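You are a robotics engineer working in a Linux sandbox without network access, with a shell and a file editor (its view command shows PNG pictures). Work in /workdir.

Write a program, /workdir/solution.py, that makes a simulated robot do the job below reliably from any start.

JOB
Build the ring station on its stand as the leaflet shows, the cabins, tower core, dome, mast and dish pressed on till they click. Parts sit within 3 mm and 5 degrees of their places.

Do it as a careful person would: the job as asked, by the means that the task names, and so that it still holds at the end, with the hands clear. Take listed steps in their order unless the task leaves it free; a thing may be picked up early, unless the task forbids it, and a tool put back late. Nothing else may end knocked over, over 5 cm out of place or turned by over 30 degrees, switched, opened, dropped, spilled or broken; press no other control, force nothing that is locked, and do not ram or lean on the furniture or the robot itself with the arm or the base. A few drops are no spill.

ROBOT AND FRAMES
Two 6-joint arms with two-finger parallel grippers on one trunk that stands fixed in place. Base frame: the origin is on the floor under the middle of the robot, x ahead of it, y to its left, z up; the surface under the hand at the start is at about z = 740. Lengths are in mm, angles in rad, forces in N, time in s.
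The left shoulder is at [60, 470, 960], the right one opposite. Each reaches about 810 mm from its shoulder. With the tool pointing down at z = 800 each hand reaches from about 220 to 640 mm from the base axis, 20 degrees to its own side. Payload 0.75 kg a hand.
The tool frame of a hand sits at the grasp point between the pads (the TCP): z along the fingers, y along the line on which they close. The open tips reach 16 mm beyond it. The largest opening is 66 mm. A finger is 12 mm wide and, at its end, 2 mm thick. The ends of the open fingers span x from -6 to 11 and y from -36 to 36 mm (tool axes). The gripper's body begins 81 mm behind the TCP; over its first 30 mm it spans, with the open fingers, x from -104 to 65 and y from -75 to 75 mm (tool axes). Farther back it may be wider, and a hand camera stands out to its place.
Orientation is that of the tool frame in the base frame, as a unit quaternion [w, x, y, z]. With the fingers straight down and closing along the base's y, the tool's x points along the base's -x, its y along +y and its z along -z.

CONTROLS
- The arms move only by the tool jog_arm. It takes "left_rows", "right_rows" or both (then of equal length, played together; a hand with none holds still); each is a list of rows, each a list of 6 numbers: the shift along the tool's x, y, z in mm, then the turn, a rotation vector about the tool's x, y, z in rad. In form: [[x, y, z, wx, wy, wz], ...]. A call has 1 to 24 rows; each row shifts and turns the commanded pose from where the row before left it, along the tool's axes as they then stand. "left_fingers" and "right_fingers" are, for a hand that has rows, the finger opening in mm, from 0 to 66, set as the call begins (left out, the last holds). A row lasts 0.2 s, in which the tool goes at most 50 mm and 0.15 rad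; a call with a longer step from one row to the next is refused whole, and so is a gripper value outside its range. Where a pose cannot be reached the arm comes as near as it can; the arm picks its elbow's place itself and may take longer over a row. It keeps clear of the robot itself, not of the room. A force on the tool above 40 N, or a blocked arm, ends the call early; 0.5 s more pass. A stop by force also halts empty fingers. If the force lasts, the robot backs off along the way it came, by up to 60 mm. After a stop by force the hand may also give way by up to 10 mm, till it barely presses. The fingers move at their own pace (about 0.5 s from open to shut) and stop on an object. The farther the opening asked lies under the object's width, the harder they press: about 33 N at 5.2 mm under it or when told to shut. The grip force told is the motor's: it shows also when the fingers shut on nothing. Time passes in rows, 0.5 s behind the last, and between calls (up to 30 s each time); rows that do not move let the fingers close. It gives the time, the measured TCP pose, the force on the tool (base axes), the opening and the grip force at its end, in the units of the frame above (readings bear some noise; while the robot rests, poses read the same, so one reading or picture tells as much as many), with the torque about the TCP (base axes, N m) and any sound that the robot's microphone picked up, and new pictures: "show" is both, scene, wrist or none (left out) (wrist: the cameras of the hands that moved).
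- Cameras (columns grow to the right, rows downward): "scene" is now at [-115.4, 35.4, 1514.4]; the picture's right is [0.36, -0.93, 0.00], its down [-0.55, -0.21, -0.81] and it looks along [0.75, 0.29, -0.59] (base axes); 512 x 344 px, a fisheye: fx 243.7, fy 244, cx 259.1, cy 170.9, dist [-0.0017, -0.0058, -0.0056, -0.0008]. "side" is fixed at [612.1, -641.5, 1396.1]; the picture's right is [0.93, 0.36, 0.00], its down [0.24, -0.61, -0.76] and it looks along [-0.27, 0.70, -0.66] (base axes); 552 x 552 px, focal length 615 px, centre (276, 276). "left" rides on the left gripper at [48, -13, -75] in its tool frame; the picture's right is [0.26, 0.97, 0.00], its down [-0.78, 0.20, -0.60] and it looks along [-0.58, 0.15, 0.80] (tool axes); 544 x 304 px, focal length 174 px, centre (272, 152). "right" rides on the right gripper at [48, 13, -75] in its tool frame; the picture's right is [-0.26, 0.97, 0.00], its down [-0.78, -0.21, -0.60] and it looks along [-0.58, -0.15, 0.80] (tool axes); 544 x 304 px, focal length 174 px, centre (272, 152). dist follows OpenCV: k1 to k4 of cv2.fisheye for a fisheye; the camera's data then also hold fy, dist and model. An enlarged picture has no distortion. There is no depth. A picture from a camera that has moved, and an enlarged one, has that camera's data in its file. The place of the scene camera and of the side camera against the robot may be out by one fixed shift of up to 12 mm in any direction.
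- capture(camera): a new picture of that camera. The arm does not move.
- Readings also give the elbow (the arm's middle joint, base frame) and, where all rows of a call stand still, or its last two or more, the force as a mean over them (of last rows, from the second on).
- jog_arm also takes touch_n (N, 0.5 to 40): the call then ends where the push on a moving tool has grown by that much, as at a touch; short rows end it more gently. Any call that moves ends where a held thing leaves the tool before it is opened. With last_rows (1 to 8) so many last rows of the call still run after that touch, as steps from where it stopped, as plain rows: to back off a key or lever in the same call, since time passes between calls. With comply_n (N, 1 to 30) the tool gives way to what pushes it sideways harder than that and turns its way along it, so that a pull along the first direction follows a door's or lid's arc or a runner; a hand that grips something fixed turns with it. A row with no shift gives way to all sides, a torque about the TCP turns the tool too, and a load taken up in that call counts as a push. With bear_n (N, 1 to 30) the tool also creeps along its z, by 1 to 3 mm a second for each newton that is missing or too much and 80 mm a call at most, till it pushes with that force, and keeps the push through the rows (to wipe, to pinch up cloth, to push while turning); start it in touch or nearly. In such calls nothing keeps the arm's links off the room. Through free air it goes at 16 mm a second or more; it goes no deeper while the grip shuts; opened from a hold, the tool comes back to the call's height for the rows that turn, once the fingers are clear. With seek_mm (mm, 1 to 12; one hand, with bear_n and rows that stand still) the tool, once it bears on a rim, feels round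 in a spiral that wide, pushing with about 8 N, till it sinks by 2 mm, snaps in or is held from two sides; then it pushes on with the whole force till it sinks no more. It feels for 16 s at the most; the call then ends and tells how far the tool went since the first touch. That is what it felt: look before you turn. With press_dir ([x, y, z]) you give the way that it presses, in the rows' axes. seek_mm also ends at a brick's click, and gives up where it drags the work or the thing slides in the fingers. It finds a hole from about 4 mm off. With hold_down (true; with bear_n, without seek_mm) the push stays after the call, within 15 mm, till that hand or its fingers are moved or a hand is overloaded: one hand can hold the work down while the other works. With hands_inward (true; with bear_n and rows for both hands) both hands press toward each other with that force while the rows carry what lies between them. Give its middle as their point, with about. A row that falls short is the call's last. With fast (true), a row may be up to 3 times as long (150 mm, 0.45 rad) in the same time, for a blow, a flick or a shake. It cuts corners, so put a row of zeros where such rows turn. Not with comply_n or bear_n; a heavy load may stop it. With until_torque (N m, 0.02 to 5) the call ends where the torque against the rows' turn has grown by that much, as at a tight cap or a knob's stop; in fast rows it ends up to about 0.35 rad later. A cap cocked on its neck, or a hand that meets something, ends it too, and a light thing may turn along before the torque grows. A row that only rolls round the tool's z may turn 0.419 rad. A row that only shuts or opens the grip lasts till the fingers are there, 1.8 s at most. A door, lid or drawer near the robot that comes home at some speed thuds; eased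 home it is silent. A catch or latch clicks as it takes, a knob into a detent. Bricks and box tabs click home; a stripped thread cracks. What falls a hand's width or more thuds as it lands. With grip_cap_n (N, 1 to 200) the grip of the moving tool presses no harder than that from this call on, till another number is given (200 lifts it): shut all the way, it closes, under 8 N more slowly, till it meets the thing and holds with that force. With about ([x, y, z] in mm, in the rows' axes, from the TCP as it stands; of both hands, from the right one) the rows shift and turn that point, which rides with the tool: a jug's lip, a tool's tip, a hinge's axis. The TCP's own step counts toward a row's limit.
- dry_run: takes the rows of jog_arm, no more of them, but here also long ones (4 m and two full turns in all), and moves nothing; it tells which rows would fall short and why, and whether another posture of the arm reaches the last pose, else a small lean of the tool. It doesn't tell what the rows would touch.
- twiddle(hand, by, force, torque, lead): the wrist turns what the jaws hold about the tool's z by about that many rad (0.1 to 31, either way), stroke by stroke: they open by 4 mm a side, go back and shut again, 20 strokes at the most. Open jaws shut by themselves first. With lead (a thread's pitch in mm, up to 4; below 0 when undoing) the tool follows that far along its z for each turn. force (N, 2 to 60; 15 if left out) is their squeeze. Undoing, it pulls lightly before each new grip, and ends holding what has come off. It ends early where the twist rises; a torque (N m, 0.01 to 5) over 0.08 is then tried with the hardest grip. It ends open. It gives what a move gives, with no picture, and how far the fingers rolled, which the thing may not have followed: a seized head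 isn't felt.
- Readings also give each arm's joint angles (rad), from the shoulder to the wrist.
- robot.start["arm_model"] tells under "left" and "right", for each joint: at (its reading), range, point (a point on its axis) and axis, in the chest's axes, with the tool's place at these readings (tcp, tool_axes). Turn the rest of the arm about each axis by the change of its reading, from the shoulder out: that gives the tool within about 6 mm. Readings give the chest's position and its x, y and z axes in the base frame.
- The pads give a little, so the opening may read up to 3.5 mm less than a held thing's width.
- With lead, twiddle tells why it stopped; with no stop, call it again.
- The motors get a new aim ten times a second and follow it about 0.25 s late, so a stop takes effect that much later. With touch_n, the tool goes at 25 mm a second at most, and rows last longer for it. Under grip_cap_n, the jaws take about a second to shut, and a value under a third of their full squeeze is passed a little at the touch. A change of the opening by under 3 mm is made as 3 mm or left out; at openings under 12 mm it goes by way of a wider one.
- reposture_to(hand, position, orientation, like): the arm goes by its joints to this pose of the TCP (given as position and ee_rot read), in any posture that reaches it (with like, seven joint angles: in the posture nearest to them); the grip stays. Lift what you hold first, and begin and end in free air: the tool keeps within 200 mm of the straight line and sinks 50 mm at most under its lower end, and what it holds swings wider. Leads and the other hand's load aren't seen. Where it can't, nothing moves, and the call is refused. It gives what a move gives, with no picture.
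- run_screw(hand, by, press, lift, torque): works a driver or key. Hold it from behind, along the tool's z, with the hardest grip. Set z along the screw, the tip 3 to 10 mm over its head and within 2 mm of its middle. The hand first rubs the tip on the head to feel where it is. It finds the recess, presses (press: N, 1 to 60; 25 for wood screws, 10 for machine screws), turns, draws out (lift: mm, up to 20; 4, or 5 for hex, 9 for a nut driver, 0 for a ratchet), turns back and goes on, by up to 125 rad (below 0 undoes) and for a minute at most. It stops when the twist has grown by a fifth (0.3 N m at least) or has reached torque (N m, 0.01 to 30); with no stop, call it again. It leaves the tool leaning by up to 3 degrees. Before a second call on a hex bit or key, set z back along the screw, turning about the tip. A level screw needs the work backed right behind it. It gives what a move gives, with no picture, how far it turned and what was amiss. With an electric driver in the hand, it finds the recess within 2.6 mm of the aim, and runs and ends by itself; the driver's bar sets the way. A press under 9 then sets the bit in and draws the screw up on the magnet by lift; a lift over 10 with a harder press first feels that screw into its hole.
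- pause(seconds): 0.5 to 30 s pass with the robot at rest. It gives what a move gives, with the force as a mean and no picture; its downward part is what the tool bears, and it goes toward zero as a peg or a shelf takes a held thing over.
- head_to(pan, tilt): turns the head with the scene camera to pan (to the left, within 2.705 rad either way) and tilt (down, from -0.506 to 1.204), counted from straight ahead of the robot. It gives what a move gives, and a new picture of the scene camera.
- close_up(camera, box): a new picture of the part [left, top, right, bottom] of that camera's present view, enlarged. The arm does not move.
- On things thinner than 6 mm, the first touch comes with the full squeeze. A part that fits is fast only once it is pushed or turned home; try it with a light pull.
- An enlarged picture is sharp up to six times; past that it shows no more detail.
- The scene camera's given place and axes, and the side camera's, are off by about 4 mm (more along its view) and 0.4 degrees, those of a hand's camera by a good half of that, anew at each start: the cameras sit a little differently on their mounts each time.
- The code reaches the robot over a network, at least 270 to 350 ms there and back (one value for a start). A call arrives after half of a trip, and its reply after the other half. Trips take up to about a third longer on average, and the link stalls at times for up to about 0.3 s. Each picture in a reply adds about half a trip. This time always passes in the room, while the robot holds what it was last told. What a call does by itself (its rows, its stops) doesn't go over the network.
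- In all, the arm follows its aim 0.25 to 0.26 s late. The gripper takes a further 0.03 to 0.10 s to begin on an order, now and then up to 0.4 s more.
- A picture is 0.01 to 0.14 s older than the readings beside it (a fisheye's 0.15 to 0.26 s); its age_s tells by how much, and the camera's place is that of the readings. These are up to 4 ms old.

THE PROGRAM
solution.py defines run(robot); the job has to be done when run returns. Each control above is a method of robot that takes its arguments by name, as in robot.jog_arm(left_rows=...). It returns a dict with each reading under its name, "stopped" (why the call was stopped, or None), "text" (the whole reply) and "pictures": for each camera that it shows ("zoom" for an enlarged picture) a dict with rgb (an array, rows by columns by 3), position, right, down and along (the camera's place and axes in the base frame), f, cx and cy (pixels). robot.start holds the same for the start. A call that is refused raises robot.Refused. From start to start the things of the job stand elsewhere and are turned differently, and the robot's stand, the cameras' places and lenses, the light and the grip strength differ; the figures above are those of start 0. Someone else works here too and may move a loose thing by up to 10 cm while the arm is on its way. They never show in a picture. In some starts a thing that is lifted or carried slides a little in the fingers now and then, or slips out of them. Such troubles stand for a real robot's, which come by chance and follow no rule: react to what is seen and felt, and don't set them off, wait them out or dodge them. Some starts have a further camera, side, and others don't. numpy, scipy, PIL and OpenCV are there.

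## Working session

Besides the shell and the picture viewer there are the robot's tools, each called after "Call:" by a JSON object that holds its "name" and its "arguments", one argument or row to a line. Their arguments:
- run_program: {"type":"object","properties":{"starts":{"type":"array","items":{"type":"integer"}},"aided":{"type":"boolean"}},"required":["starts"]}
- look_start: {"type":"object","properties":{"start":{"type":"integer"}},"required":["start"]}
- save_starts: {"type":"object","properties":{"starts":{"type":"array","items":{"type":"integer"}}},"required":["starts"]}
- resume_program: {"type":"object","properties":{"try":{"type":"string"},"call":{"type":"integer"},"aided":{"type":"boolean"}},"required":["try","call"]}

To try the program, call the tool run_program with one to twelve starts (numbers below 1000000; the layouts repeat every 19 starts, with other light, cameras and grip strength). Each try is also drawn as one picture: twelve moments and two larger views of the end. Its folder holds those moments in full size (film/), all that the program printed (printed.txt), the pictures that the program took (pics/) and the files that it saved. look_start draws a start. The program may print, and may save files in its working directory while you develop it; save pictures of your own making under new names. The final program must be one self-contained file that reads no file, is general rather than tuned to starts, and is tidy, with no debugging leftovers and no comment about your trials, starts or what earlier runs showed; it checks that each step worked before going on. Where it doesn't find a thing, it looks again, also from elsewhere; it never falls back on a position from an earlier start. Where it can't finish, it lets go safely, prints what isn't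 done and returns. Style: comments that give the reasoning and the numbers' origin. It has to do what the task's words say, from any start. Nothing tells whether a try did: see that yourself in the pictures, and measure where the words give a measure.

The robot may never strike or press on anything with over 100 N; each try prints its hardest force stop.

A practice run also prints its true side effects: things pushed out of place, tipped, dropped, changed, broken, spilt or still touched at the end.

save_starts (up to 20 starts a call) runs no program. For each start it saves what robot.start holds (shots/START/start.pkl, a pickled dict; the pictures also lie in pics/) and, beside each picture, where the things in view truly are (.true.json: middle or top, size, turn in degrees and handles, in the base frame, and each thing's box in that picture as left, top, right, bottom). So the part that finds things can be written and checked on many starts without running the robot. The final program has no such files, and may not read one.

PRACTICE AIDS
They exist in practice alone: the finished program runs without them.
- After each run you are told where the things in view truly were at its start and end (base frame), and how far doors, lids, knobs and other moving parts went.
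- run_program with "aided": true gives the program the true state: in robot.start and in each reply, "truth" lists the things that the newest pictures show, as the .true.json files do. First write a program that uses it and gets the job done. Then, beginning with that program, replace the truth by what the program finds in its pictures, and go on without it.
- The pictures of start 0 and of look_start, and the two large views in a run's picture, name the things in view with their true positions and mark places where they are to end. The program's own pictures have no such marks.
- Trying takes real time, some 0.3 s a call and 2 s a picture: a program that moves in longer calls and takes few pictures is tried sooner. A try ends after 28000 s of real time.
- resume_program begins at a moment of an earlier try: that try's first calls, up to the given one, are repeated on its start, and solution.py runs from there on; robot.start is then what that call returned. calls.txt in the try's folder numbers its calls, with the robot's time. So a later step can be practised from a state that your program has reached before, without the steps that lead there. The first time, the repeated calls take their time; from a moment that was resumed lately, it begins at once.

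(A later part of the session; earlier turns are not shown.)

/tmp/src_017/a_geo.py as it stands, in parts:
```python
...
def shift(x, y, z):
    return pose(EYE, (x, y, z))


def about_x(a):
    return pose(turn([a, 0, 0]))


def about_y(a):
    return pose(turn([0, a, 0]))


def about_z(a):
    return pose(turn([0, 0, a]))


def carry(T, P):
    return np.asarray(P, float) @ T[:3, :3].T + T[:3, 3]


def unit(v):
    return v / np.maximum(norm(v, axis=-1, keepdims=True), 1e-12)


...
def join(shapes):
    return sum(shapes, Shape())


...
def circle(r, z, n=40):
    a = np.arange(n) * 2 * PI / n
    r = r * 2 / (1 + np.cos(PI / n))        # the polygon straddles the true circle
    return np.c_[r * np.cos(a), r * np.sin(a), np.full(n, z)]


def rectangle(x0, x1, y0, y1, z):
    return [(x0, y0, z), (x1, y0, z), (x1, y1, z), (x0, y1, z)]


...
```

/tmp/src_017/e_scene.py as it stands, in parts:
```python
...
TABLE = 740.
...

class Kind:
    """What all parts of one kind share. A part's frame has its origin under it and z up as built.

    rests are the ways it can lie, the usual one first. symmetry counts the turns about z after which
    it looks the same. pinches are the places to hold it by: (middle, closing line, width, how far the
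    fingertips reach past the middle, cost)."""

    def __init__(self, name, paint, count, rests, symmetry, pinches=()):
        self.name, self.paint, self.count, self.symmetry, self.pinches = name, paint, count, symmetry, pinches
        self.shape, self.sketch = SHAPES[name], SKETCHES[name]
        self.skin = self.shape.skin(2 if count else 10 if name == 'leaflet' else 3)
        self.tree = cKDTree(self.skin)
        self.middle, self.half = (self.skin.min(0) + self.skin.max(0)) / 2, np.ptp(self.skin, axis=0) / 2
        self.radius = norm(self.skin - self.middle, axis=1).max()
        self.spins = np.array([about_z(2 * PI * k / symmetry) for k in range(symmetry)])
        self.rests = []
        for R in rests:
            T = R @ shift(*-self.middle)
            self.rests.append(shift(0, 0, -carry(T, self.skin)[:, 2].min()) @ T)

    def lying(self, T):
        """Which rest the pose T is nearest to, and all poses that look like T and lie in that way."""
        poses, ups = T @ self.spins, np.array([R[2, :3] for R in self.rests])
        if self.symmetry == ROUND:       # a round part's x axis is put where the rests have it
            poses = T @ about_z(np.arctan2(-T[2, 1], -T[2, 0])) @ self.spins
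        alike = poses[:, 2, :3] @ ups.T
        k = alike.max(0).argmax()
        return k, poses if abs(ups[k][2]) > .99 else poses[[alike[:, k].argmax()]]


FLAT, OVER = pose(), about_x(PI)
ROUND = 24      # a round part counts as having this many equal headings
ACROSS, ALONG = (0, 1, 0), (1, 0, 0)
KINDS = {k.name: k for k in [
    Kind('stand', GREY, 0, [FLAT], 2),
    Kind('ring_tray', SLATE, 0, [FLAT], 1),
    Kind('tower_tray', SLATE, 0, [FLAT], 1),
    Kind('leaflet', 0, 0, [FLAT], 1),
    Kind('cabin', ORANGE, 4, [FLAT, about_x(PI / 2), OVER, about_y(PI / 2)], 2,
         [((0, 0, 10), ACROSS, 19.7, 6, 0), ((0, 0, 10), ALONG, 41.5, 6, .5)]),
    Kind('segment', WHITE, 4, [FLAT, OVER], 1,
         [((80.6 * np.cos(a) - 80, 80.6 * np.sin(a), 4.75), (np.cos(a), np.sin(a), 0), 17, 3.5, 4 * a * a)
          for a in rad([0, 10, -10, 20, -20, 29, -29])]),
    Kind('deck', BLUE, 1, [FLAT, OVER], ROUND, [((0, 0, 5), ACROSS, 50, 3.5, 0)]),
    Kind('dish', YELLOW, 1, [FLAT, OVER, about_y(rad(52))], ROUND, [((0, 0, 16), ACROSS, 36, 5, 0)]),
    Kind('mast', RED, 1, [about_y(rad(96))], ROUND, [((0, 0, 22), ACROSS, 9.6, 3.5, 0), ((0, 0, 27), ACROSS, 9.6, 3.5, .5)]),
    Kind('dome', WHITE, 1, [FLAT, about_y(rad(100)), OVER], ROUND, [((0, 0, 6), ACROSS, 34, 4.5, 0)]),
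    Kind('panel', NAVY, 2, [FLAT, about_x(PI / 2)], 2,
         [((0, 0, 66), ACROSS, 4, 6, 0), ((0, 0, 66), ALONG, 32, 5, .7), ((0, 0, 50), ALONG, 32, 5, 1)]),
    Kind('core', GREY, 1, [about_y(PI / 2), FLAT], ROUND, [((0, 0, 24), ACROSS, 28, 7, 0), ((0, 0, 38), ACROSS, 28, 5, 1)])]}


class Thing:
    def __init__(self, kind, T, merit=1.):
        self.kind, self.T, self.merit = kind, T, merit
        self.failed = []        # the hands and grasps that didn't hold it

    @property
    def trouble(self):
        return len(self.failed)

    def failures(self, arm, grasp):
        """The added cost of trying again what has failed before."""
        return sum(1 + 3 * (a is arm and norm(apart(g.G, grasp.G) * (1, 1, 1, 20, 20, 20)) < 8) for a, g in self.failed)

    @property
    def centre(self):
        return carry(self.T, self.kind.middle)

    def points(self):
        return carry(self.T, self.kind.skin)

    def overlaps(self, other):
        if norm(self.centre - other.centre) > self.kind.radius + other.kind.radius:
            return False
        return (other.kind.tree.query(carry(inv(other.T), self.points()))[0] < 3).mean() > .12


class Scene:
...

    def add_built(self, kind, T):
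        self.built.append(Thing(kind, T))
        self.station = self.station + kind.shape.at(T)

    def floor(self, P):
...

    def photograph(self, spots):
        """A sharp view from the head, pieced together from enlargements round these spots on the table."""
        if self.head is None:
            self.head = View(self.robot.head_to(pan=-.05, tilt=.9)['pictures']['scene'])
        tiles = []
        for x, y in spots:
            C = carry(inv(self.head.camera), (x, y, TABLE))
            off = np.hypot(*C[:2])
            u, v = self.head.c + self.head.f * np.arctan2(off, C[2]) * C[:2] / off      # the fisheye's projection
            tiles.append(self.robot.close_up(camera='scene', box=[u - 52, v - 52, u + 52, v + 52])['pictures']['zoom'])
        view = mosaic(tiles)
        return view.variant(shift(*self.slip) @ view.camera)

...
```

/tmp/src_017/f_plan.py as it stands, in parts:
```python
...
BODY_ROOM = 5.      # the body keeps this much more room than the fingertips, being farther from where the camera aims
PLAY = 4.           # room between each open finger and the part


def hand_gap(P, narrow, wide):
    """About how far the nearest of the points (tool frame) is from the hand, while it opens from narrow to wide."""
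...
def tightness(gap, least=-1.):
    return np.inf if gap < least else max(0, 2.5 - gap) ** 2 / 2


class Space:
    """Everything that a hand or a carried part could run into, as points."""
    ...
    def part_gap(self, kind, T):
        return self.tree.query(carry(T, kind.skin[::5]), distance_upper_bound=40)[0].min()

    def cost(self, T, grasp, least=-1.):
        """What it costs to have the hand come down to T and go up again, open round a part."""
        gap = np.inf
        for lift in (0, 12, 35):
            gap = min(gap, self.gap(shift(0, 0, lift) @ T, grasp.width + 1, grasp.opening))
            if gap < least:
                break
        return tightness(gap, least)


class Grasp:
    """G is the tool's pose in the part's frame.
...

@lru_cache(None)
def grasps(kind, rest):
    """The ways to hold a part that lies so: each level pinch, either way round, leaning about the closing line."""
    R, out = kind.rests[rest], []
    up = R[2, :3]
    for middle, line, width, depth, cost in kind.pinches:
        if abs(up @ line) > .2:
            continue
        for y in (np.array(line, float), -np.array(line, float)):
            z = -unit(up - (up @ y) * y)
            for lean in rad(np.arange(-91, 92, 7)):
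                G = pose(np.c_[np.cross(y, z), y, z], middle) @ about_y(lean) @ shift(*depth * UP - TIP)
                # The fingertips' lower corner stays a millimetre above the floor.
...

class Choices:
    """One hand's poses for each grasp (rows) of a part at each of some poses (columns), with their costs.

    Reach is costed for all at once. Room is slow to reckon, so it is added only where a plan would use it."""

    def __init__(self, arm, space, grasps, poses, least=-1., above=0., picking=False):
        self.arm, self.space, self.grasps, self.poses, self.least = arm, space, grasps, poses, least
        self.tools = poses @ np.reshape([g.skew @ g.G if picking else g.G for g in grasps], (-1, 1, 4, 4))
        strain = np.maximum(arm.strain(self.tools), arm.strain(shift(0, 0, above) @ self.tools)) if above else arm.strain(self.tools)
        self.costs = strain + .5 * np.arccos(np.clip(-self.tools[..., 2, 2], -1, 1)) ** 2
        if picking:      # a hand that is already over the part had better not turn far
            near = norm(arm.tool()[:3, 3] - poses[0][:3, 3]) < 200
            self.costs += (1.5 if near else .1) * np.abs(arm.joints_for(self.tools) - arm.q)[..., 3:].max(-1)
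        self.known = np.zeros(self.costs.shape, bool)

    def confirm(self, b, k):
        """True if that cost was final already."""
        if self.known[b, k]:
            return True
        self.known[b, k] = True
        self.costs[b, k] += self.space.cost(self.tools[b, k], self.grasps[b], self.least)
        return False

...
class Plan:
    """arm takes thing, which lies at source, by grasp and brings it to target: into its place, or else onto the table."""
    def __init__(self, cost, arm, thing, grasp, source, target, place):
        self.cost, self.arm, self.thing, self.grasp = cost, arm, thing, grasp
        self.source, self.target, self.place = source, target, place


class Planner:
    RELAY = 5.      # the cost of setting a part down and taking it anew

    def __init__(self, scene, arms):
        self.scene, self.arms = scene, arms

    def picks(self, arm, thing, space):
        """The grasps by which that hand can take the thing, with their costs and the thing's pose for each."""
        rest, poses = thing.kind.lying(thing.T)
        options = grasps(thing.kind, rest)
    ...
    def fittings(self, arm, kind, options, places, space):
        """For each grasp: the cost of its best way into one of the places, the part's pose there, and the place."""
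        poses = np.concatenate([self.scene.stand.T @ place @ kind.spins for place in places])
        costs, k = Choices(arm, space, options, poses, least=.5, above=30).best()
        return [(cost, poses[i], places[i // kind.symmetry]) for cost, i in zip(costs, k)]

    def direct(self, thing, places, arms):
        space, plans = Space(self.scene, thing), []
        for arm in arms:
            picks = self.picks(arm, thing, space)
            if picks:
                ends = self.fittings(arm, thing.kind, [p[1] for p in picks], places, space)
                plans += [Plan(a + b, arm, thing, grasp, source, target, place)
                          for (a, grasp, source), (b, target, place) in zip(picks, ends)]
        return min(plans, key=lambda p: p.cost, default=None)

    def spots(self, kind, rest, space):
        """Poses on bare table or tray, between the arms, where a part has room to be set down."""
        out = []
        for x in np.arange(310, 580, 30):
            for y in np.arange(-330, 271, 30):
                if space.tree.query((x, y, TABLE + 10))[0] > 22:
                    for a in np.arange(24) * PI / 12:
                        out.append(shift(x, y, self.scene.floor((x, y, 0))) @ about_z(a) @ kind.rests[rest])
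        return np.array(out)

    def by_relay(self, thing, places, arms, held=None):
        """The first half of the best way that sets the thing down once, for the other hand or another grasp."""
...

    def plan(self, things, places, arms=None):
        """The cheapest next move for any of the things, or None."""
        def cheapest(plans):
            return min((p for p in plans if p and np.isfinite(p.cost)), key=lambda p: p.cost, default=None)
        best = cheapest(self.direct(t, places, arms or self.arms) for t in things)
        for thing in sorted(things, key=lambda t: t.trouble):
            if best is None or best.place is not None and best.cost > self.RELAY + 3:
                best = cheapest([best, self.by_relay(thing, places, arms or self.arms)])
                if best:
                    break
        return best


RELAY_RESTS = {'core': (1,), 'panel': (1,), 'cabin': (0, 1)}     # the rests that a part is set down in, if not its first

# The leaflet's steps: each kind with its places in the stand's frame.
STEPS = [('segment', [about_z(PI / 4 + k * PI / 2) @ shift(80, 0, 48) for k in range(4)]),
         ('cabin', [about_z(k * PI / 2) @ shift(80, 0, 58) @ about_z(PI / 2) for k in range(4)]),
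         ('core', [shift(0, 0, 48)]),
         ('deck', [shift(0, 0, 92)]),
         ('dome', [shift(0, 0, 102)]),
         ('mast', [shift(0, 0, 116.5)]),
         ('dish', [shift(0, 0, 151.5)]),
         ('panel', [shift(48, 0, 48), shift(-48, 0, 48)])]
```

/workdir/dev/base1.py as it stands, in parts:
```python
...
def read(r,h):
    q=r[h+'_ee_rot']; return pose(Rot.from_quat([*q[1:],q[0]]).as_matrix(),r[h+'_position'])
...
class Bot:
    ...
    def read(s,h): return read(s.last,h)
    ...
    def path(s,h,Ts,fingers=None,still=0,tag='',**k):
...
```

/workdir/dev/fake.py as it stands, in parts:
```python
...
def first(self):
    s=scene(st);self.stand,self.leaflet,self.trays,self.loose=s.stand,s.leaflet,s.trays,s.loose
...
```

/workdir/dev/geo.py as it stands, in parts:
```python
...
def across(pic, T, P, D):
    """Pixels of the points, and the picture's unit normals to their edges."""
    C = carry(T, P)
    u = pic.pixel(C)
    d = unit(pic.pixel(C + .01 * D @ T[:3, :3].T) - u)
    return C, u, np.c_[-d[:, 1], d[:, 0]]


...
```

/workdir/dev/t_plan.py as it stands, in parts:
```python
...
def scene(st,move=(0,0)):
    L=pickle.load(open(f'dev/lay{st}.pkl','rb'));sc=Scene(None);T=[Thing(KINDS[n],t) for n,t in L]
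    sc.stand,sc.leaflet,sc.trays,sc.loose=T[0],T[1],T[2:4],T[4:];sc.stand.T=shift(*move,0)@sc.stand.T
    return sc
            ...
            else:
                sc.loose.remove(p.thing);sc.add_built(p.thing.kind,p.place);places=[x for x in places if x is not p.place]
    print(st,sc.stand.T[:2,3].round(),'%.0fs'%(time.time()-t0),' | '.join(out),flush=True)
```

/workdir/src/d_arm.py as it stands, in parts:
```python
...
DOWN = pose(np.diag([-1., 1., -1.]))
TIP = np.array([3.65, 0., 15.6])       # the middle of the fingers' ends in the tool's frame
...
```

View /tmp/p.png

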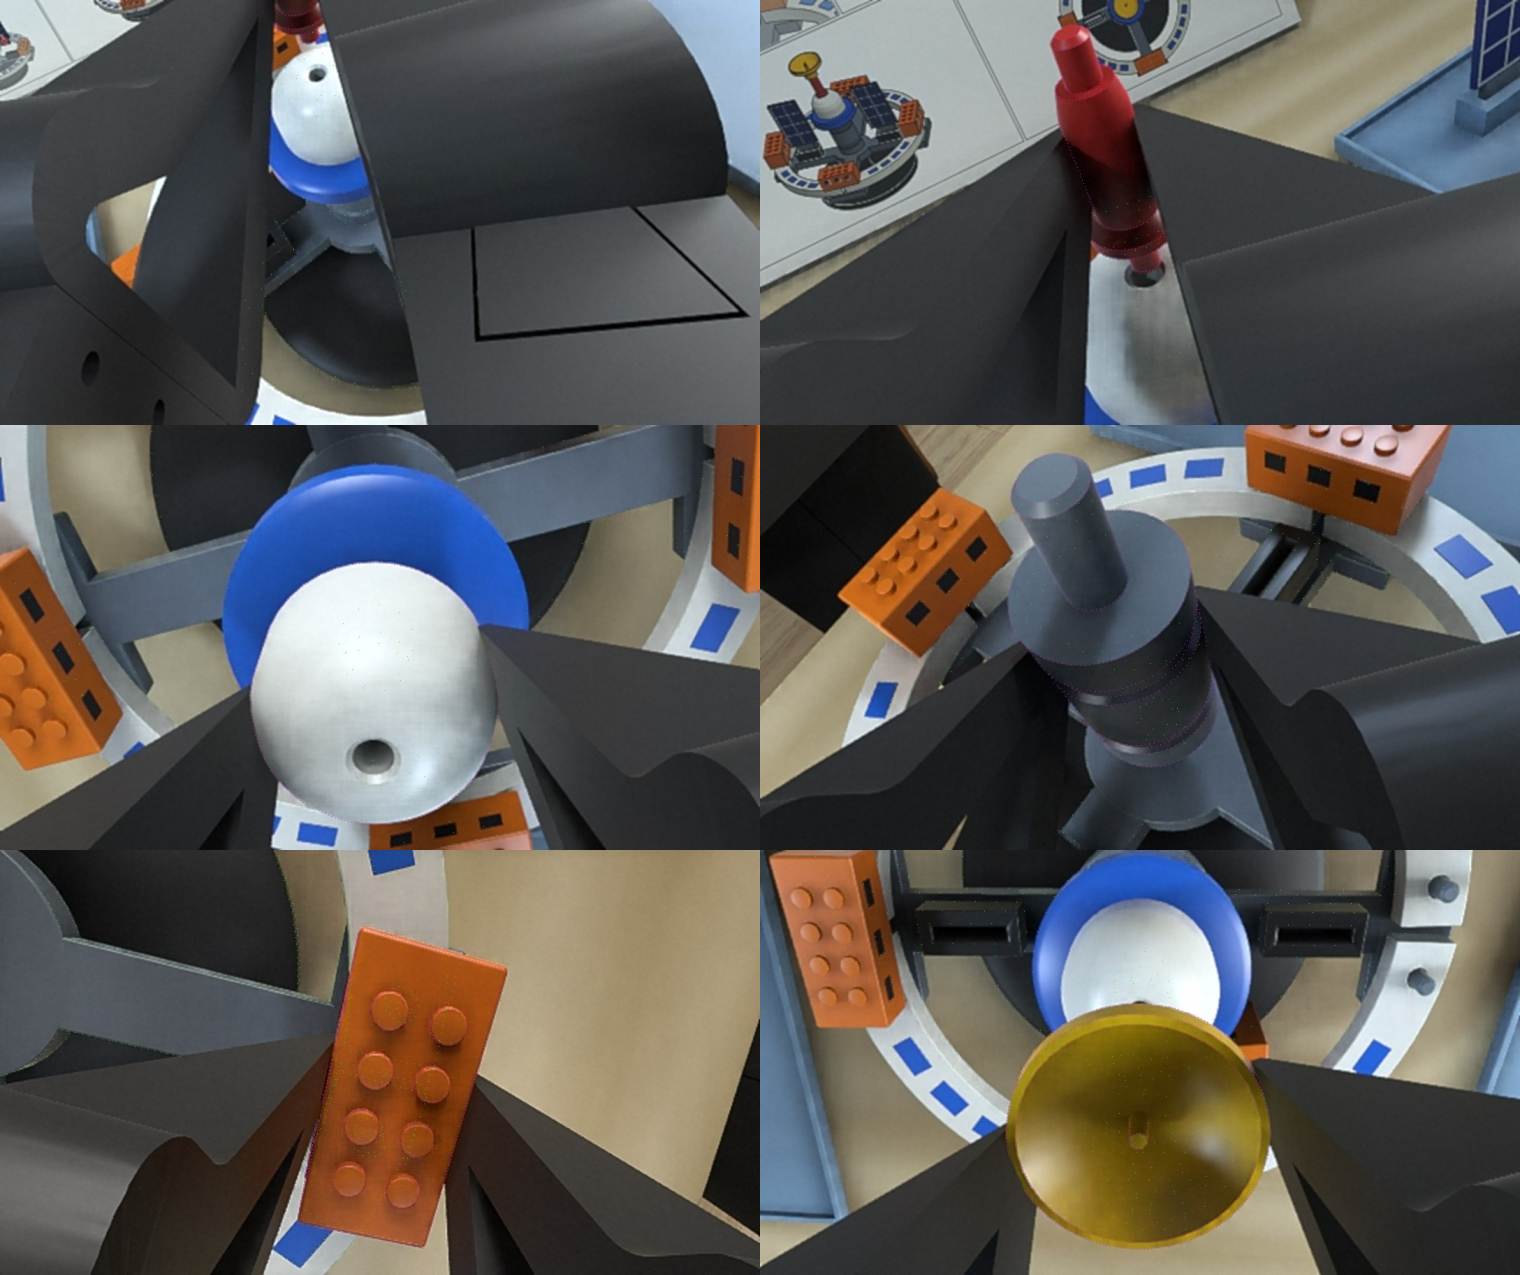

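```bash
cd /workdir && python3 - <<'EOF'
import re
p='src/e_scene.py';s=open(p).read()
old=s[s.index('class Kind:'):s.index('        self.shape, self.sketch')]
s=s.replace(old,'''class Kind:
    """What all parts of one kind share. A part's frame has its origin under it and z up as built.

    rests are the ways it can lie, the usual one first. symmetry counts the turns about z after which
    it looks the same. pinches are the places to hold it by: (middle, closing line, width, how far the
    fingertips reach past the middle, cost). entry is how far above its place it meets its pegs or its
    hole, and top the height at which fingertips can press on it, with their opening."""

    def __init__(self, name, paint, count, rests, symmetry, pinches=(), entry=0, top=None, clicks=False):
        self.name, self.paint, self.count, self.symmetry, self.pinches = name, paint, count, symmetry, pinches
        self.entry, self.top, self.clicks = entry, top, clicks
''')
old=s[s.index("    Kind('cabin'"):s.index('class Thing:')]
s=s.replace(old,'''    Kind('cabin', ORANGE, 4, [FLAT, about_x(PI / 2), OVER, about_y(PI / 2)], 2,
         [((0, 0, 10), ACROSS, 19.7, 6, 0), ((0, 0, 10), ALONG, 41.5, 6, .5)], 9, (18.5, 0), True),
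    Kind('segment', WHITE, 4, [FLAT, OVER], 1,
         [((80.6 * np.cos(a) - 80, 80.6 * np.sin(a), 4.75), (np.cos(a), np.sin(a), 0), 17, 3.5, 4 * a * a)
          for a in rad([0, 10, -10, 20, -20, 29, -29])], 19, (9.5, 0)),
    Kind('deck', BLUE, 1, [FLAT, OVER], ROUND, [((0, 0, 5), ACROSS, 50, 3.5, 0)], 19, (10, 22)),
    Kind('dish', YELLOW, 1, [FLAT, OVER, about_y(rad(52))], ROUND, [((0, 0, 16), ACROSS, 36, 5, 0)], 7, (13, 8), True),
    Kind('mast', RED, 1, [about_y(rad(96))], ROUND,
         [((0, 0, 22), ACROSS, 9.6, 3.5, 0), ((0, 0, 27), ACROSS, 9.6, 3.5, .5)], 9, (42, 0), True),
    Kind('dome', WHITE, 1, [FLAT, about_y(rad(100)), OVER], ROUND, [((0, 0, 6), ACROSS, 34, 4.5, 0)], 9, (23, 5), True),
    Kind('panel', NAVY, 2, [FLAT, about_x(PI / 2)], 2,
         [((0, 0, 68), ACROSS, 4, 6, 0), ((10, 0, 71), ACROSS, 4, 4, .6), ((-10, 0, 71), ACROSS, 4, 4, .6),
          ((0, 0, 71), ALONG, 32, 4, .7), ((0, 0, 60), ALONG, 32, 5, .7), ((0, 0, 45), ALONG, 32, 5, 1)], 12, (76, 0)),
    Kind('core', GREY, 1, [about_y(PI / 2), FLAT], ROUND,
         [((0, 0, 24), ACROSS, 28, 7, 0), ((0, 0, 38), ACROSS, 28, 5, 1), ((0, 0, 54), ACROSS, 9.9, 4, 3)], 14, (63, 0), True)]}


''')
s=s.replace('''        self.failed = []        # the hands and grasps that didn't hold it
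''','''        self.failed = []        # the hands and grasps that didn't hold it
        self.clicked, self.home, self.pushes = False, False, 0      # of a part on the stand
''')
s=s.replace('''    def add_built(self, kind, T):
        self.built.append(Thing(kind, T))
        self.station = self.station + kind.shape.at(T)
''','''    def station_without(self, thing):
        return SHAPES['stand'] + join(t.kind.shape.at(t.T) for t in self.built if t is not thing)

    def set_built(self, built):
        self.built = built
        self.station = self.station_without(None)
''')
open(p,'w').write(s)

p='src/f_plan.py';s=open(p).read()
s=s.replace('''PLAY = 4.           # room between each open finger and the part
''','''PLAY = 4.           # room between each open finger and the part as the hand comes down
RELEASE = 3.        # and as it lets go
SIGHT = unit(TIP - (48, 0, -75))        # from the hand's camera to its fingertips
''')
s=s.replace('''    def cost(self, T, grasp, least=-1.):
        """What it costs to have the hand come down to T and go up again, open round a part."""
        gap = np.inf
        for lift in (0, 12, 35):
            gap = min(gap, self.gap(shift(0, 0, lift) @ T, grasp.width + 1, grasp.opening))
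''','''    def cost(self, T, width, opening, least):
        """What it costs to have the hand come down to T and go up again, open round a part."""
        gap = np.inf
        for lift in (0, 12, 35):
            gap = min(gap, self.gap(shift(0, 0, lift) @ T, width + 1, opening))
''')
s=s.replace('''class Choices:''','''@lru_cache(None)
def presses(kind):
    """The ways to set the fingertips on top of a part, by their ends or, leaning, by their lower corners."""
    (height, opening), out = kind.top, []
    for lean in rad(np.arange(-48, 49, 8)):
        G = shift(0, 0, height) @ DOWN @ about_y(lean) @ shift(*np.sign(lean) * np.array([4., 0, 0]) - TIP)
        if hand_gap(carry(inv(shift(0, 0, 2) @ G), kind.skin), opening, opening) > 0:
            out.append(Grasp(G, opening, 4 * lean * lean))
    return out


class Choices:''')
s=s.replace('''        self.arm, self.space, self.grasps, self.poses, self.least = arm, space, grasps, poses, least
''','''        self.space, self.grasps, self.least = space, grasps, least
        self.arm, self.openings = arm, [g.opening if picking else g.width + 2 * RELEASE for g in grasps]
''')
s=s.replace('''        self.costs = strain + .5 * np.arccos(np.clip(-self.tools[..., 2, 2], -1, 1)) ** 2
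''','''        # The camera judges distance least well, so it should look down on the part rather than across.
        lean, slant = (np.arccos(np.clip(-self.tools[..., 2, :3] @ line, -1, 1)) for line in (UP, SIGHT))
        self.costs = strain + .5 * lean ** 2 + (2.5 if above else .7) * slant ** 2
''')
s=s.replace("self.space.cost(self.tools[b, k], self.grasps[b], self.least)","self.space.cost(self.tools[b, k], self.grasps[b].width, self.openings[b], self.least)")
s=s.replace('''        self.source, self.target, self.place = source, target, place

''','''        self.source, self.target, self.place = source, target, place

    @property
    def tool(self):
        """The hand's pose for taking the thing."""
        return self.source @ self.grasp.skew @ self.grasp.G


def cheapest(plans):
    return min((p for p in plans if p and np.isfinite(p.cost)), key=lambda p: p.cost, default=None)

''')
s=s.replace("        return min(plans, key=lambda p: p.cost, default=None)\n","        return cheapest(plans)\n")
s=s.replace('''        for x in np.arange(310, 580, 30):
            for y in np.arange(-330, 271, 30):
                if space.tree.query((x, y, TABLE + 10))[0] > 22:
''','''        for x in np.arange(310, 610, 30):
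            for y in np.arange(-420, 331, 30):
                if self.scene.on_table((x, y, TABLE)) and space.tree.query((x, y, TABLE + 10))[0] > 22:
''')
old=s[s.index('    def plan(self, things'):s.index('RELAY_RESTS = ')]
s=s.replace(old,'''    def plan(self, things, places, arms=None):
        """The cheapest next move for any of the things, or None."""
        best = cheapest(self.direct(t, places, arms or self.arms) for t in things)
        for thing in sorted(things, key=lambda t: t.trouble):
            if best is None or best.place is not None and best.cost > self.RELAY + 4:
                best = cheapest([best, self.by_relay(thing, places, arms or self.arms)])
                if best:
                    break
        return best

    def onward(self, arm, places):
        """How to go on with a part in the hand, as it sits there: into one of the places, or else down somewhere."""
        held, space, best = arm.held, Space(self.scene), None
        kind, grasp = held.kind, Grasp(inv(held.P), held.width, 0)
        if places:
            (cost, target, place), = self.fittings(arm, kind, [grasp], places, space)
            best = cheapest([Plan(cost, arm, held.thing, grasp, None, target, place)])
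            best = best or self.by_relay(held.thing, places, [arm], [(0, grasp, None)])
        return best or self.aside(arm, held.thing, [(0, grasp, None)], space)

    def aside(self, arm, thing, picks, space):
        """The best of these picks for setting the thing down wherever there is room, lying as it did."""
        spots = self.spots(thing.kind, thing.kind.lying(thing.T)[0], space)
        choices = Choices(arm, space, [p[1] for p in picks], spots, 1.)
        choices.costs += [tightness(space.part_gap(thing.kind, T) / 6, 1) + 9 * (norm(T[:3, 3] - thing.T[:3, 3]) < 60) for T in spots]
        return cheapest(Plan(a + b, arm, thing, grasp, source, spots[k], None) for (a, grasp, source), b, k in zip(picks, *choices.best()))

    def pressing(self, thing):
        """A hand and its pose for pressing on a part that stands on its pegs."""
        space, options = Space(self.scene, thing), presses(thing.kind)
        poses = np.array([self.scene.stand.T @ thing.T @ about_z(k * PI / 12) for k in range(24)])
        return cheapest(Plan(cost + grasp.cost, arm, thing, grasp, None, poses[k], thing.T) for arm in self.arms
                        for grasp, cost, k in zip(options, *Choices(arm, space, options, poses, .5, 30).best()))


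''')
open(p,'w').write(s)

p='src/e_scene.py';s=open(p).read()
s=s.replace('''    def photograph(self''','''    def on_table(self, point):
        """The table's edges aren't known, but it surely lies under the trays and between them."""
        corners = [carry(t.T, np.array(rectangle(-1, 1, -1, 1, 0)) * t.kind.half) for t in self.trays]
        hull = cv2.convexHull(np.concatenate(corners + [carry(self.stand.T, circle(90, 0))])[:, :2].astype(np.float32))
        return cv2.pointPolygonTest(hull, (float(point[0]), float(point[1])), True) > 25

    def photograph(self''')
open(p,'w').write(s)
p='dev/t_plan.py';s=open(p).read()
s=s.replace("sc.add_built(p.thing.kind,p.place)","sc.set_built(sc.built+[Thing(p.thing.kind,p.place)])")
open(p,'w').write(s)
EOF
python3 - <<'EOF'
import sys;sys.path[:0]=['/workdir/dev']
from dv import *
from f_plan import *
for k in KINDS.values():
    if k.top:
        P=presses(k);print(k.name,len(P),[round(float(carry(g.G,[(-1.1,0,15.6),(8.4,0,15.6)])[:,2].min()-k.top[0]),1) for g in P],[len(grasps(k,r)) for r in range(len(k.rests))])
EOF
(python3 dev/t_plan.py 0 1 2 3 4 & python3 dev/t_plan.py 5 6 7 8 9; wait) | sort
```

```text
cabin 13 [-0.6, -0.5, -0.4, -0.3, -0.2, -0.1, 0.0, -0.1, -0.2, -0.3, -0.4, -0.5, -0.6] [56, 28, 56, 30]
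segment 13 [-0.6, -0.5, -0.4, -0.3, -0.2, -0.1, 0.0, -0.1, -0.2, -0.3, -0.4, -0.5, -0.6] [196, 196]
deck 13 [-0.6, -0.5, -0.4, -0.3, -0.2, -0.1, 0.0, -0.1, -0.2, -0.3, -0.4, -0.5, -0.6] [28, 28]
dish 13 [-0.6, -0.5, -0.4, -0.3, -0.2, -0.1, 0.0, -0.1, -0.2, -0.3, -0.4, -0.5, -0.6] [30, 2, 30]
mast 13 [-0.6, -0.5, -0.4, -0.3, -0.2, -0.1, 0.0, -0.1, -0.2, -0.3, -0.4, -0.5, -0.6] [56]
dome 13 [-0.6, -0.5, -0.4, -0.3, -0.2, -0.1, 0.0, -0.1, -0.2, -0.3, -0.4, -0.5, -0.6] [28, 30, 30]
panel 13 [-0.6, -0.5, -0.4, -0.3, -0.2, -0.1, 0.0, -0.1, -0.2, -0.3, -0.4, -0.5, -0.6] [256, 6]
core 13 [-0.6, -0.5, -0.4, -0.3, -0.2, -0.1, -0.0, -0.1, -0.2, -0.3, -0.4, -0.5, -0.6] [72, 104]
0 [431.  -8.] 32s Lseg 0.6 -6/-7 | Lseg 1.7 -21/-21 | Lseg 1.7 -21/-21 | Lseg 9.9 -6/-7>(340,50) | Rseg 3.5 7/7 | Lcab 0.3 -12/-14 | Lcab 0.4 -12/-14 | Lcab 3.0 -35/-35 | Lcab 3.4 -34/-35 | Rcor 11.2 -20/69>(430,-300) | Rcor 0.4 -14/-14 | Rdec 1.8 -12/-14 | Rdom 1.7 -12/-14 | Rmas 4.5 8/-82 | Rdis 0.4 -20/-21 | Rpan 0.4 -14/-14 | Rpan 6.8 -46/-49
1 [433. -14.] 26s Lseg 0.5 -6/-7 | Lseg 1.3 -20/-21 | Lseg 1.9 -20/-21 | segment NONE | Lcab 0.3 -13/-14 | Lcab 0.5 -13/-14 | Lcab 3.4 -33/-35 | Lcab 4.5 -26/-35 | Rcor 6.2 21/-69 | Rdec 0.4 -14/-14 | Rdom 2.4 -10/-14 | mast NONE | Rdis 0.5 -18/-21 | Rpan 0.4 -16/-14 | Rpan 5.9 -48/-49
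2 [506. -56.] 25s Lseg 2.2 -28/-27 | Lseg 2.9 -28/-27 | Lseg 3.9 -34/-35 | Lseg 6.6 -9/-7>(400,20) | Rseg 1.2 -21/-21 | Lcab 1.3 -29/-27 | Lcab 1.6 -29/-27 | Rcab 4.8 -41/-42 | Lcab 8.7 -8/-7>(400,120) | Rcab 3.6 -35/-35 | Rcor 11.9 -21/69>(460,-270) | Rcor 0.5 -21/-21 | Rdec 0.8 -21/-21 | Rdom 1.7 -15/-21 | Rmas 4.5 6/-82 | Rdis 0.7 -20/-21 | Rpan 0.5 -14/-14 | Rpan 6.8 -47/-49
3 [368. -16.] 26s Lseg 0.6 -7/-7 | Lseg 1.1 -13/-14 | Lseg 5.2 7/7 | segment NONE | Lcab 0.4 -7/-7 | Lcab 1.4 -35/-35 | Lcab 1.7 -24/-27 | Lcab 7.4 -14/-14>(460,210) | Lcab 2.0 -21/-21 | Rcor 4.0 27/-62 | Rdec 0.5 -8/-7 | Rdom 3.9 -14/-14 | Rmas 12.9 14/-75 | Rdis 0.4 -15/-14 | Rpan 0.4 -15/-14 | Rpan 1.4 -16/-14
4 [ 402. -166.] 27s Rseg 3.0 -28/-27 | Rseg 3.7 -34/-35 | Rseg 7.2 -28/-27 | Lseg 8.8 -15/-14>(391,92) | Rseg 1.4 -27/-27 | Rcab 0.7 -22/-21 | Rcab 1.1 -19/-21 | Rcab 2.7 -36/-35 | Rcab 4.0 3/0 | Lcor 14.2 -12/76>(310,30) | Rcor 0.4 -14/-14 | Rdec 0.5 -13/-14 | Rdom 4.8 9/-14 | Rmas 3.2 21/-61 | Rdis 0.4 -15/-14 | Rpan 0.4 -14/-14 | Rpan 0.5 -7/-7
5 [ 526. -150.] 24s Rseg 2.4 -28/-28 | Rseg 8.5 28/28 | Lseg 6.3 -6/-7>(360,60) | Rseg 1.1 -14/-14 | Lseg 26.9 -34/-35>(361,122) | Rseg 12.5 42/42 | Rcab 0.8 -22/-21 | Rcab 1.0 -5/-7 | Rcab 2.3 -35/-35 | Rcab 9.1 -27/-35 | Rcor 4.5 27/-62 | Rdec 0.5 -14/-14 | Rdom 1.6 -9/-7 | Rmas 10.7 -19/-14>(370,-170) | Rmas 3.8 34/-61 | Rdis 0.4 -12/-14 | Rpan 0.4 -14/-14 | Rpan 2.3 -14/-14
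6 [420. -66.] 33s Lseg 0.7 -14/-14 | Lseg 1.2 -20/-21 | Lseg 3.1 -28/-27 | Lseg 6.4 -6/-7>(337,21) | Rseg 1.0 -7/-7 | Lcab 0.4 -13/-14 | Lcab 0.8 -22/-21 | Lcab 6.8 -11/-7>(340,30) | Rcab 1.1 -7/-7 | Lcab 7.5 5/-7>(340,30) | Rcab 1.5 -14/-14 | Rcor 3.7 28/-62 | Rdec 0.5 -14/-14 | Rdom 2.8 -2/-21 | Rmas 9.7 11/14>(479,-348) | Rmas 3.8 34/-61 | Rdis 0.4 -12/-14 | Rpan 0.5 -8/-7 | Lpan 4.0 -42/-49
7 [497. -64.] 22s Lseg 2.7 -28/-28 | Lseg 2.9 -35/-35 | Lseg 3.6 -27/-28 | Lseg 23.1 -35/-35>(408,2) | Rseg 4.6 -14/-14 | Lcab 1.3 -28/-28 | Lcab 1.8 -20/-21 | Lcab 10.4 -29/-27>(400,-30) | Rcab 0.6 -14/-14 | Lcab 7.8 8/7>(400,120) | Rcab 2.2 -35/-35 | Rcor 4.9 21/-69 | Rdec 0.5 -14/-14 | Rdom 2.5 3/-14 | mast NONE | Rdis 0.4 -20/-21 | Rpan 0.4 -15/-14 | panel NONE
8 [398. -57.] 31s Lseg 0.7 -7/-7 | Lseg 1.3 -14/-14 | Lseg 5.5 -14/-14 | Lseg 8.2 -6/-7>(337,21) | Rseg 1.1 -7/-7 | Lcab 0.3 -13/-14 | Lcab 2.0 -13/-14 | Lcab 6.6 -8/-7>(310,30) | Rcab 0.8 -7/-7 | Lcab 9.3 -27/-27>(370,120) | Rcab 3.0 -27/-28 | Rcor 3.6 35/-55 | Rdec 0.5 -14/-14 | Rdom 1.3 -1/0 | Rmas 6.5 30/-68 | Rdis 0.4 -14/-14 | Rpan 0.4 -15/-14 | Rpan 0.7 -7/-7
9 [423. -66.] 24s Lseg 1.0 -13/-14 | Lseg 2.7 -27/-28 | Lseg 7.1 -35/-35 | Lseg 6.6 -14/-14>(335,22) | Rseg 0.7 -7/-7 | Lcab 0.4 -14/-14 | Lcab 0.4 -13/-14 | Lcab 5.8 5/0>(340,30) | Rcab 0.5 -14/-14 | Lcab 7.2 -32/-35>(310,30) | Rcab 0.4 -14/-14 | Rcor 5.5 13/-62 | Rdec 0.5 -6/-7 | Rdom 3.1 -1/-21 | Rmas 10.5 0/6>(349,-264) | Rmas 4.0 34/-61 | Rdis 0.4 -16/-14 | Rpan 0.5 -8/-7 | Rpan 0.9 -7/-7
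```

```bash
cd /workdir; ls; wc -l src/*.py dev/*.py; cat src/a_geo.py
```

```text
__pycache__
dev
lg.py
mont.py
pics
runs
shots
showtruth.py
solution.py
src
start0
   190 src/a_geo.py
   118 src/b_models.py
   282 src/c_vis.py
   268 src/d_arm.py
   287 src/e_scene.py
   296 src/f_plan.py
   147 src/g_job.py
   206 src/h_build.py
    45 dev/base0.py
    74 dev/base1.py
    29 dev/calib_fit.py
    27 dev/calib_obs.py
    28 dev/col.py
    38 dev/collect.py
    36 dev/devrun.py
    39 dev/dims.py
    22 dev/dims2.py
    34 dev/dv.py
    39 dev/fake.py
    47 dev/fit0.py
   263 dev/geo.py
    33 dev/kin.py
    12 dev/kp.py
     8 dev/lag.py
     9 dev/lag2.py
    91 dev/models.py
    16 dev/plot.py
    19 dev/rec.py
    18 dev/t_dbg.py
    15 dev/t_dbg2.py
    19 dev/t_fit.py
    15 dev/t_mos.py
    24 dev/t_plan.py
     9 dev/t_press.py
    11 dev/t_press2.py
     8 dev/t_press3.py
    12 dev/t_press4.py
     9 dev/t_st.py
    17 dev/t_st2.py
    13 dev/t_sur.py
    17 dev/t_tray.py
  2890 total
from functools import lru_cache

import numpy as np
import cv2
from scipy.optimize import least_squares
from scipy.spatial.transform import Rotation

cv2.setNumThreads(1)

# ---------------------------------------------------------------------------------------------
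# Poses (4 x 4 matrices, mm and rad)
# ---------------------------------------------------------------------------------------------

inv = np.linalg.inv
norm = np.linalg.norm
rad = np.radians
PI = np.pi
EYE = np.eye(3)
UP = np.array([0., 0., 1.])


def turn(v):
    return cv2.Rodrigues(np.array(v, float))[0]


def turn_of(R):
    return Rotation.from_matrix(R[:3, :3]).as_rotvec()


def pose(R=EYE, p=(0, 0, 0)):
    T = np.eye(4)
    T[:3, :3], T[:3, 3] = R, p
    return T


def shift(x, y, z):
    return pose(EYE, (x, y, z))


def about_x(a):
    return pose(turn([a, 0, 0]))


def about_y(a):
    return pose(turn([0, a, 0]))


def about_z(a):
    return pose(turn([0, 0, a]))


def carry(T, P):
    return np.asarray(P, float) @ T[:3, :3].T + T[:3, 3]


def unit(v):
    return v / np.maximum(norm(v, axis=-1, keepdims=True), 1e-12)


def nudge(T, d):
    """T after the shift d[:3] and the turn d[3:] in its own frame."""
    return T @ pose(turn(d[3:]), d[:3])


def apart(A, B):
    """The shift and turn, in A's frame, that lead from A to B."""
    D = inv(A) @ B
    return np.r_[D[:3, 3], turn_of(D)]


def angle(a, b):
    return np.arctan2(norm(np.cross(a, b)), np.dot(a, b))


def doubt(T, mm, degrees, axes=EYE):
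    """The covariance of a nudge of T, from standard deviations along and about the given axes."""
    R = np.kron(np.eye(2), T[:3, :3].T @ axes)
    return R @ np.diag(np.r_[np.ones(3) * mm, np.ones(3) * rad(degrees)] ** 2) @ R.T


def doubt_from(T, source, mm, degrees):
    """The covariance of a nudge of T that comes from shifts of the pose source and turns about it."""
    X = inv(T) @ source
    A = np.kron(np.eye(2), X[:3, :3])
    A[:3, 3:] = np.cross(X[:3, 3], X[:3, :3].T).T
    return A @ doubt(pose(), mm, degrees) @ A.T


# ---------------------------------------------------------------------------------------------
# Solids
# ---------------------------------------------------------------------------------------------

class Shape:
    """A solid as its edges and its triangles.

    An edge is two points and the normals of the two faces that meet there. A sharp edge shows
    whenever one of these faces does, a smooth one only where it is part of the outline.
    paint numbers each edge's colour in TINTS; 0 stands for any colour."""

    def __init__(self, ends=(), normals=(), sharp=(), tris=(), paint=0):
        self.ends = np.array(ends, float).reshape(-1, 2, 3)
        self.normals = np.array(normals, float).reshape(-1, 2, 3)
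        self.sharp = np.array(sharp, bool)
        self.tris = np.array(tris, float).reshape(-1, 3, 3)
        self.paint = np.zeros(len(self.ends), int) + paint

    def __add__(self, o):
        return Shape(np.r_[self.ends, o.ends], np.r_[self.normals, o.normals], np.r_[self.sharp, o.sharp],
                     np.r_[self.tris, o.tris], np.r_[self.paint, o.paint])

    def at(self, T):
        return Shape(carry(T, self.ends), self.normals @ T[:3, :3].T, self.sharp, carry(T, self.tris), self.paint)

    def painted(self, paint):
        return Shape(self.ends, self.normals, self.sharp, self.tris, paint)

    def without(self, drop):
        """Less the edges whose middle points drop() picks: seams inside a flush joint."""
        keep = ~drop(self.ends.mean(1))
        return Shape(self.ends[keep], self.normals[keep], self.sharp[keep], self.tris, self.paint[keep])

    def skin(self, step):
        """Points all over the surface, about step apart."""
        out = []
        for a, b, c in self.tris:
            n = int(max(norm(b - a), norm(c - a), norm(c - b)) / step * 1.5) + 1
            i, j = np.nonzero(np.add.outer(np.arange(n + 1), np.arange(n + 1)) <= n)
            out.append(a + np.outer(i / n, b - a) + np.outer(j / n, c - a))
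        P = np.concatenate(out)
        return P[np.unique(np.round(P / step), axis=0, return_index=True)[1]]


def join(shapes):
    return sum(shapes, Shape())


def loft(rings, sharp_rings, cap=None):
    """The skin over closed polygons of equal count, anticlockwise and listed upward."""
    V = np.array(rings, float)
    W = np.roll(V, -1, 1)
    N = unit(np.cross(W[1:] - V[:-1], V[1:] - W[:-1]))
    n = V.shape[1]
    ends, normals, sharp = [], [], []
    around = [np.tile(-UP, (n, 1)), *N, np.tile(UP, (n, 1))]
    for i in range(len(V)):
        ends += zip(V[i], W[i])
        normals += zip(around[i], around[i + 1])
        sharp += [i in sharp_rings] * n
    for i in range(len(N)):
        if np.abs(N[i][:, 2]).min() < .999:
            before = np.roll(N[i], 1, 0)
            ends += zip(V[i], V[i + 1])
            normals += zip(before, N[i])
            sharp += list((before * N[i]).sum(1) < .8)
    sides = np.r_[np.stack([V[:-1], W[:-1], W[1:]], 2), np.stack([V[:-1], W[1:], V[1:]], 2)]
    cap = np.array(cap or [(0, k, k + 1) for k in range(1, n - 1)])
    return Shape(ends, normals, sharp, np.r_[sides.reshape(-1, 3, 3), V[0][cap[:, ::-1]], V[-1][cap]])


def circle(r, z, n=40):
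    a = np.arange(n) * 2 * PI / n
    r = r * 2 / (1 + np.cos(PI / n))        # the polygon straddles the true circle
    return np.c_[r * np.cos(a), r * np.sin(a), np.full(n, z)]


def rectangle(x0, x1, y0, y1, z):
    return [(x0, y0, z), (x1, y0, z), (x1, y1, z), (x0, y1, z)]


def lathe(profile, n=40, smooth=()):
    """A turned part from its (radius, height) outline; the rings in smooth are no creases."""
    return loft([circle(r, z, n) for r, z in profile], set(range(len(profile))) - set(smooth))


def prism(outline, z0, z1, cap=None):
    return loft([[(x, y, z) for x, y in outline] for z in (z0, z1)], {0, 1}, cap)


def block(x0, x1, y0, y1, z0, z1):
    return loft([rectangle(x0, x1, y0, y1, z) for z in (z0, z1)], {0, 1})


def mark(outline, normal=UP):
    """A closed line on a face: a window, a printed cell, the mouth of a hole."""
    P = np.array(outline, float)
    return Shape(list(zip(P, np.roll(P, -1, 0))), [(normal, normal)] * len(P), [True] * len(P))


def wall_mark(x0, x1, z0, z1, y):
    return mark([(x0, y, z0), (x1, y, z0), (x1, y, z1), (x0, y, z1)], (0, np.sign(y), 0))
```

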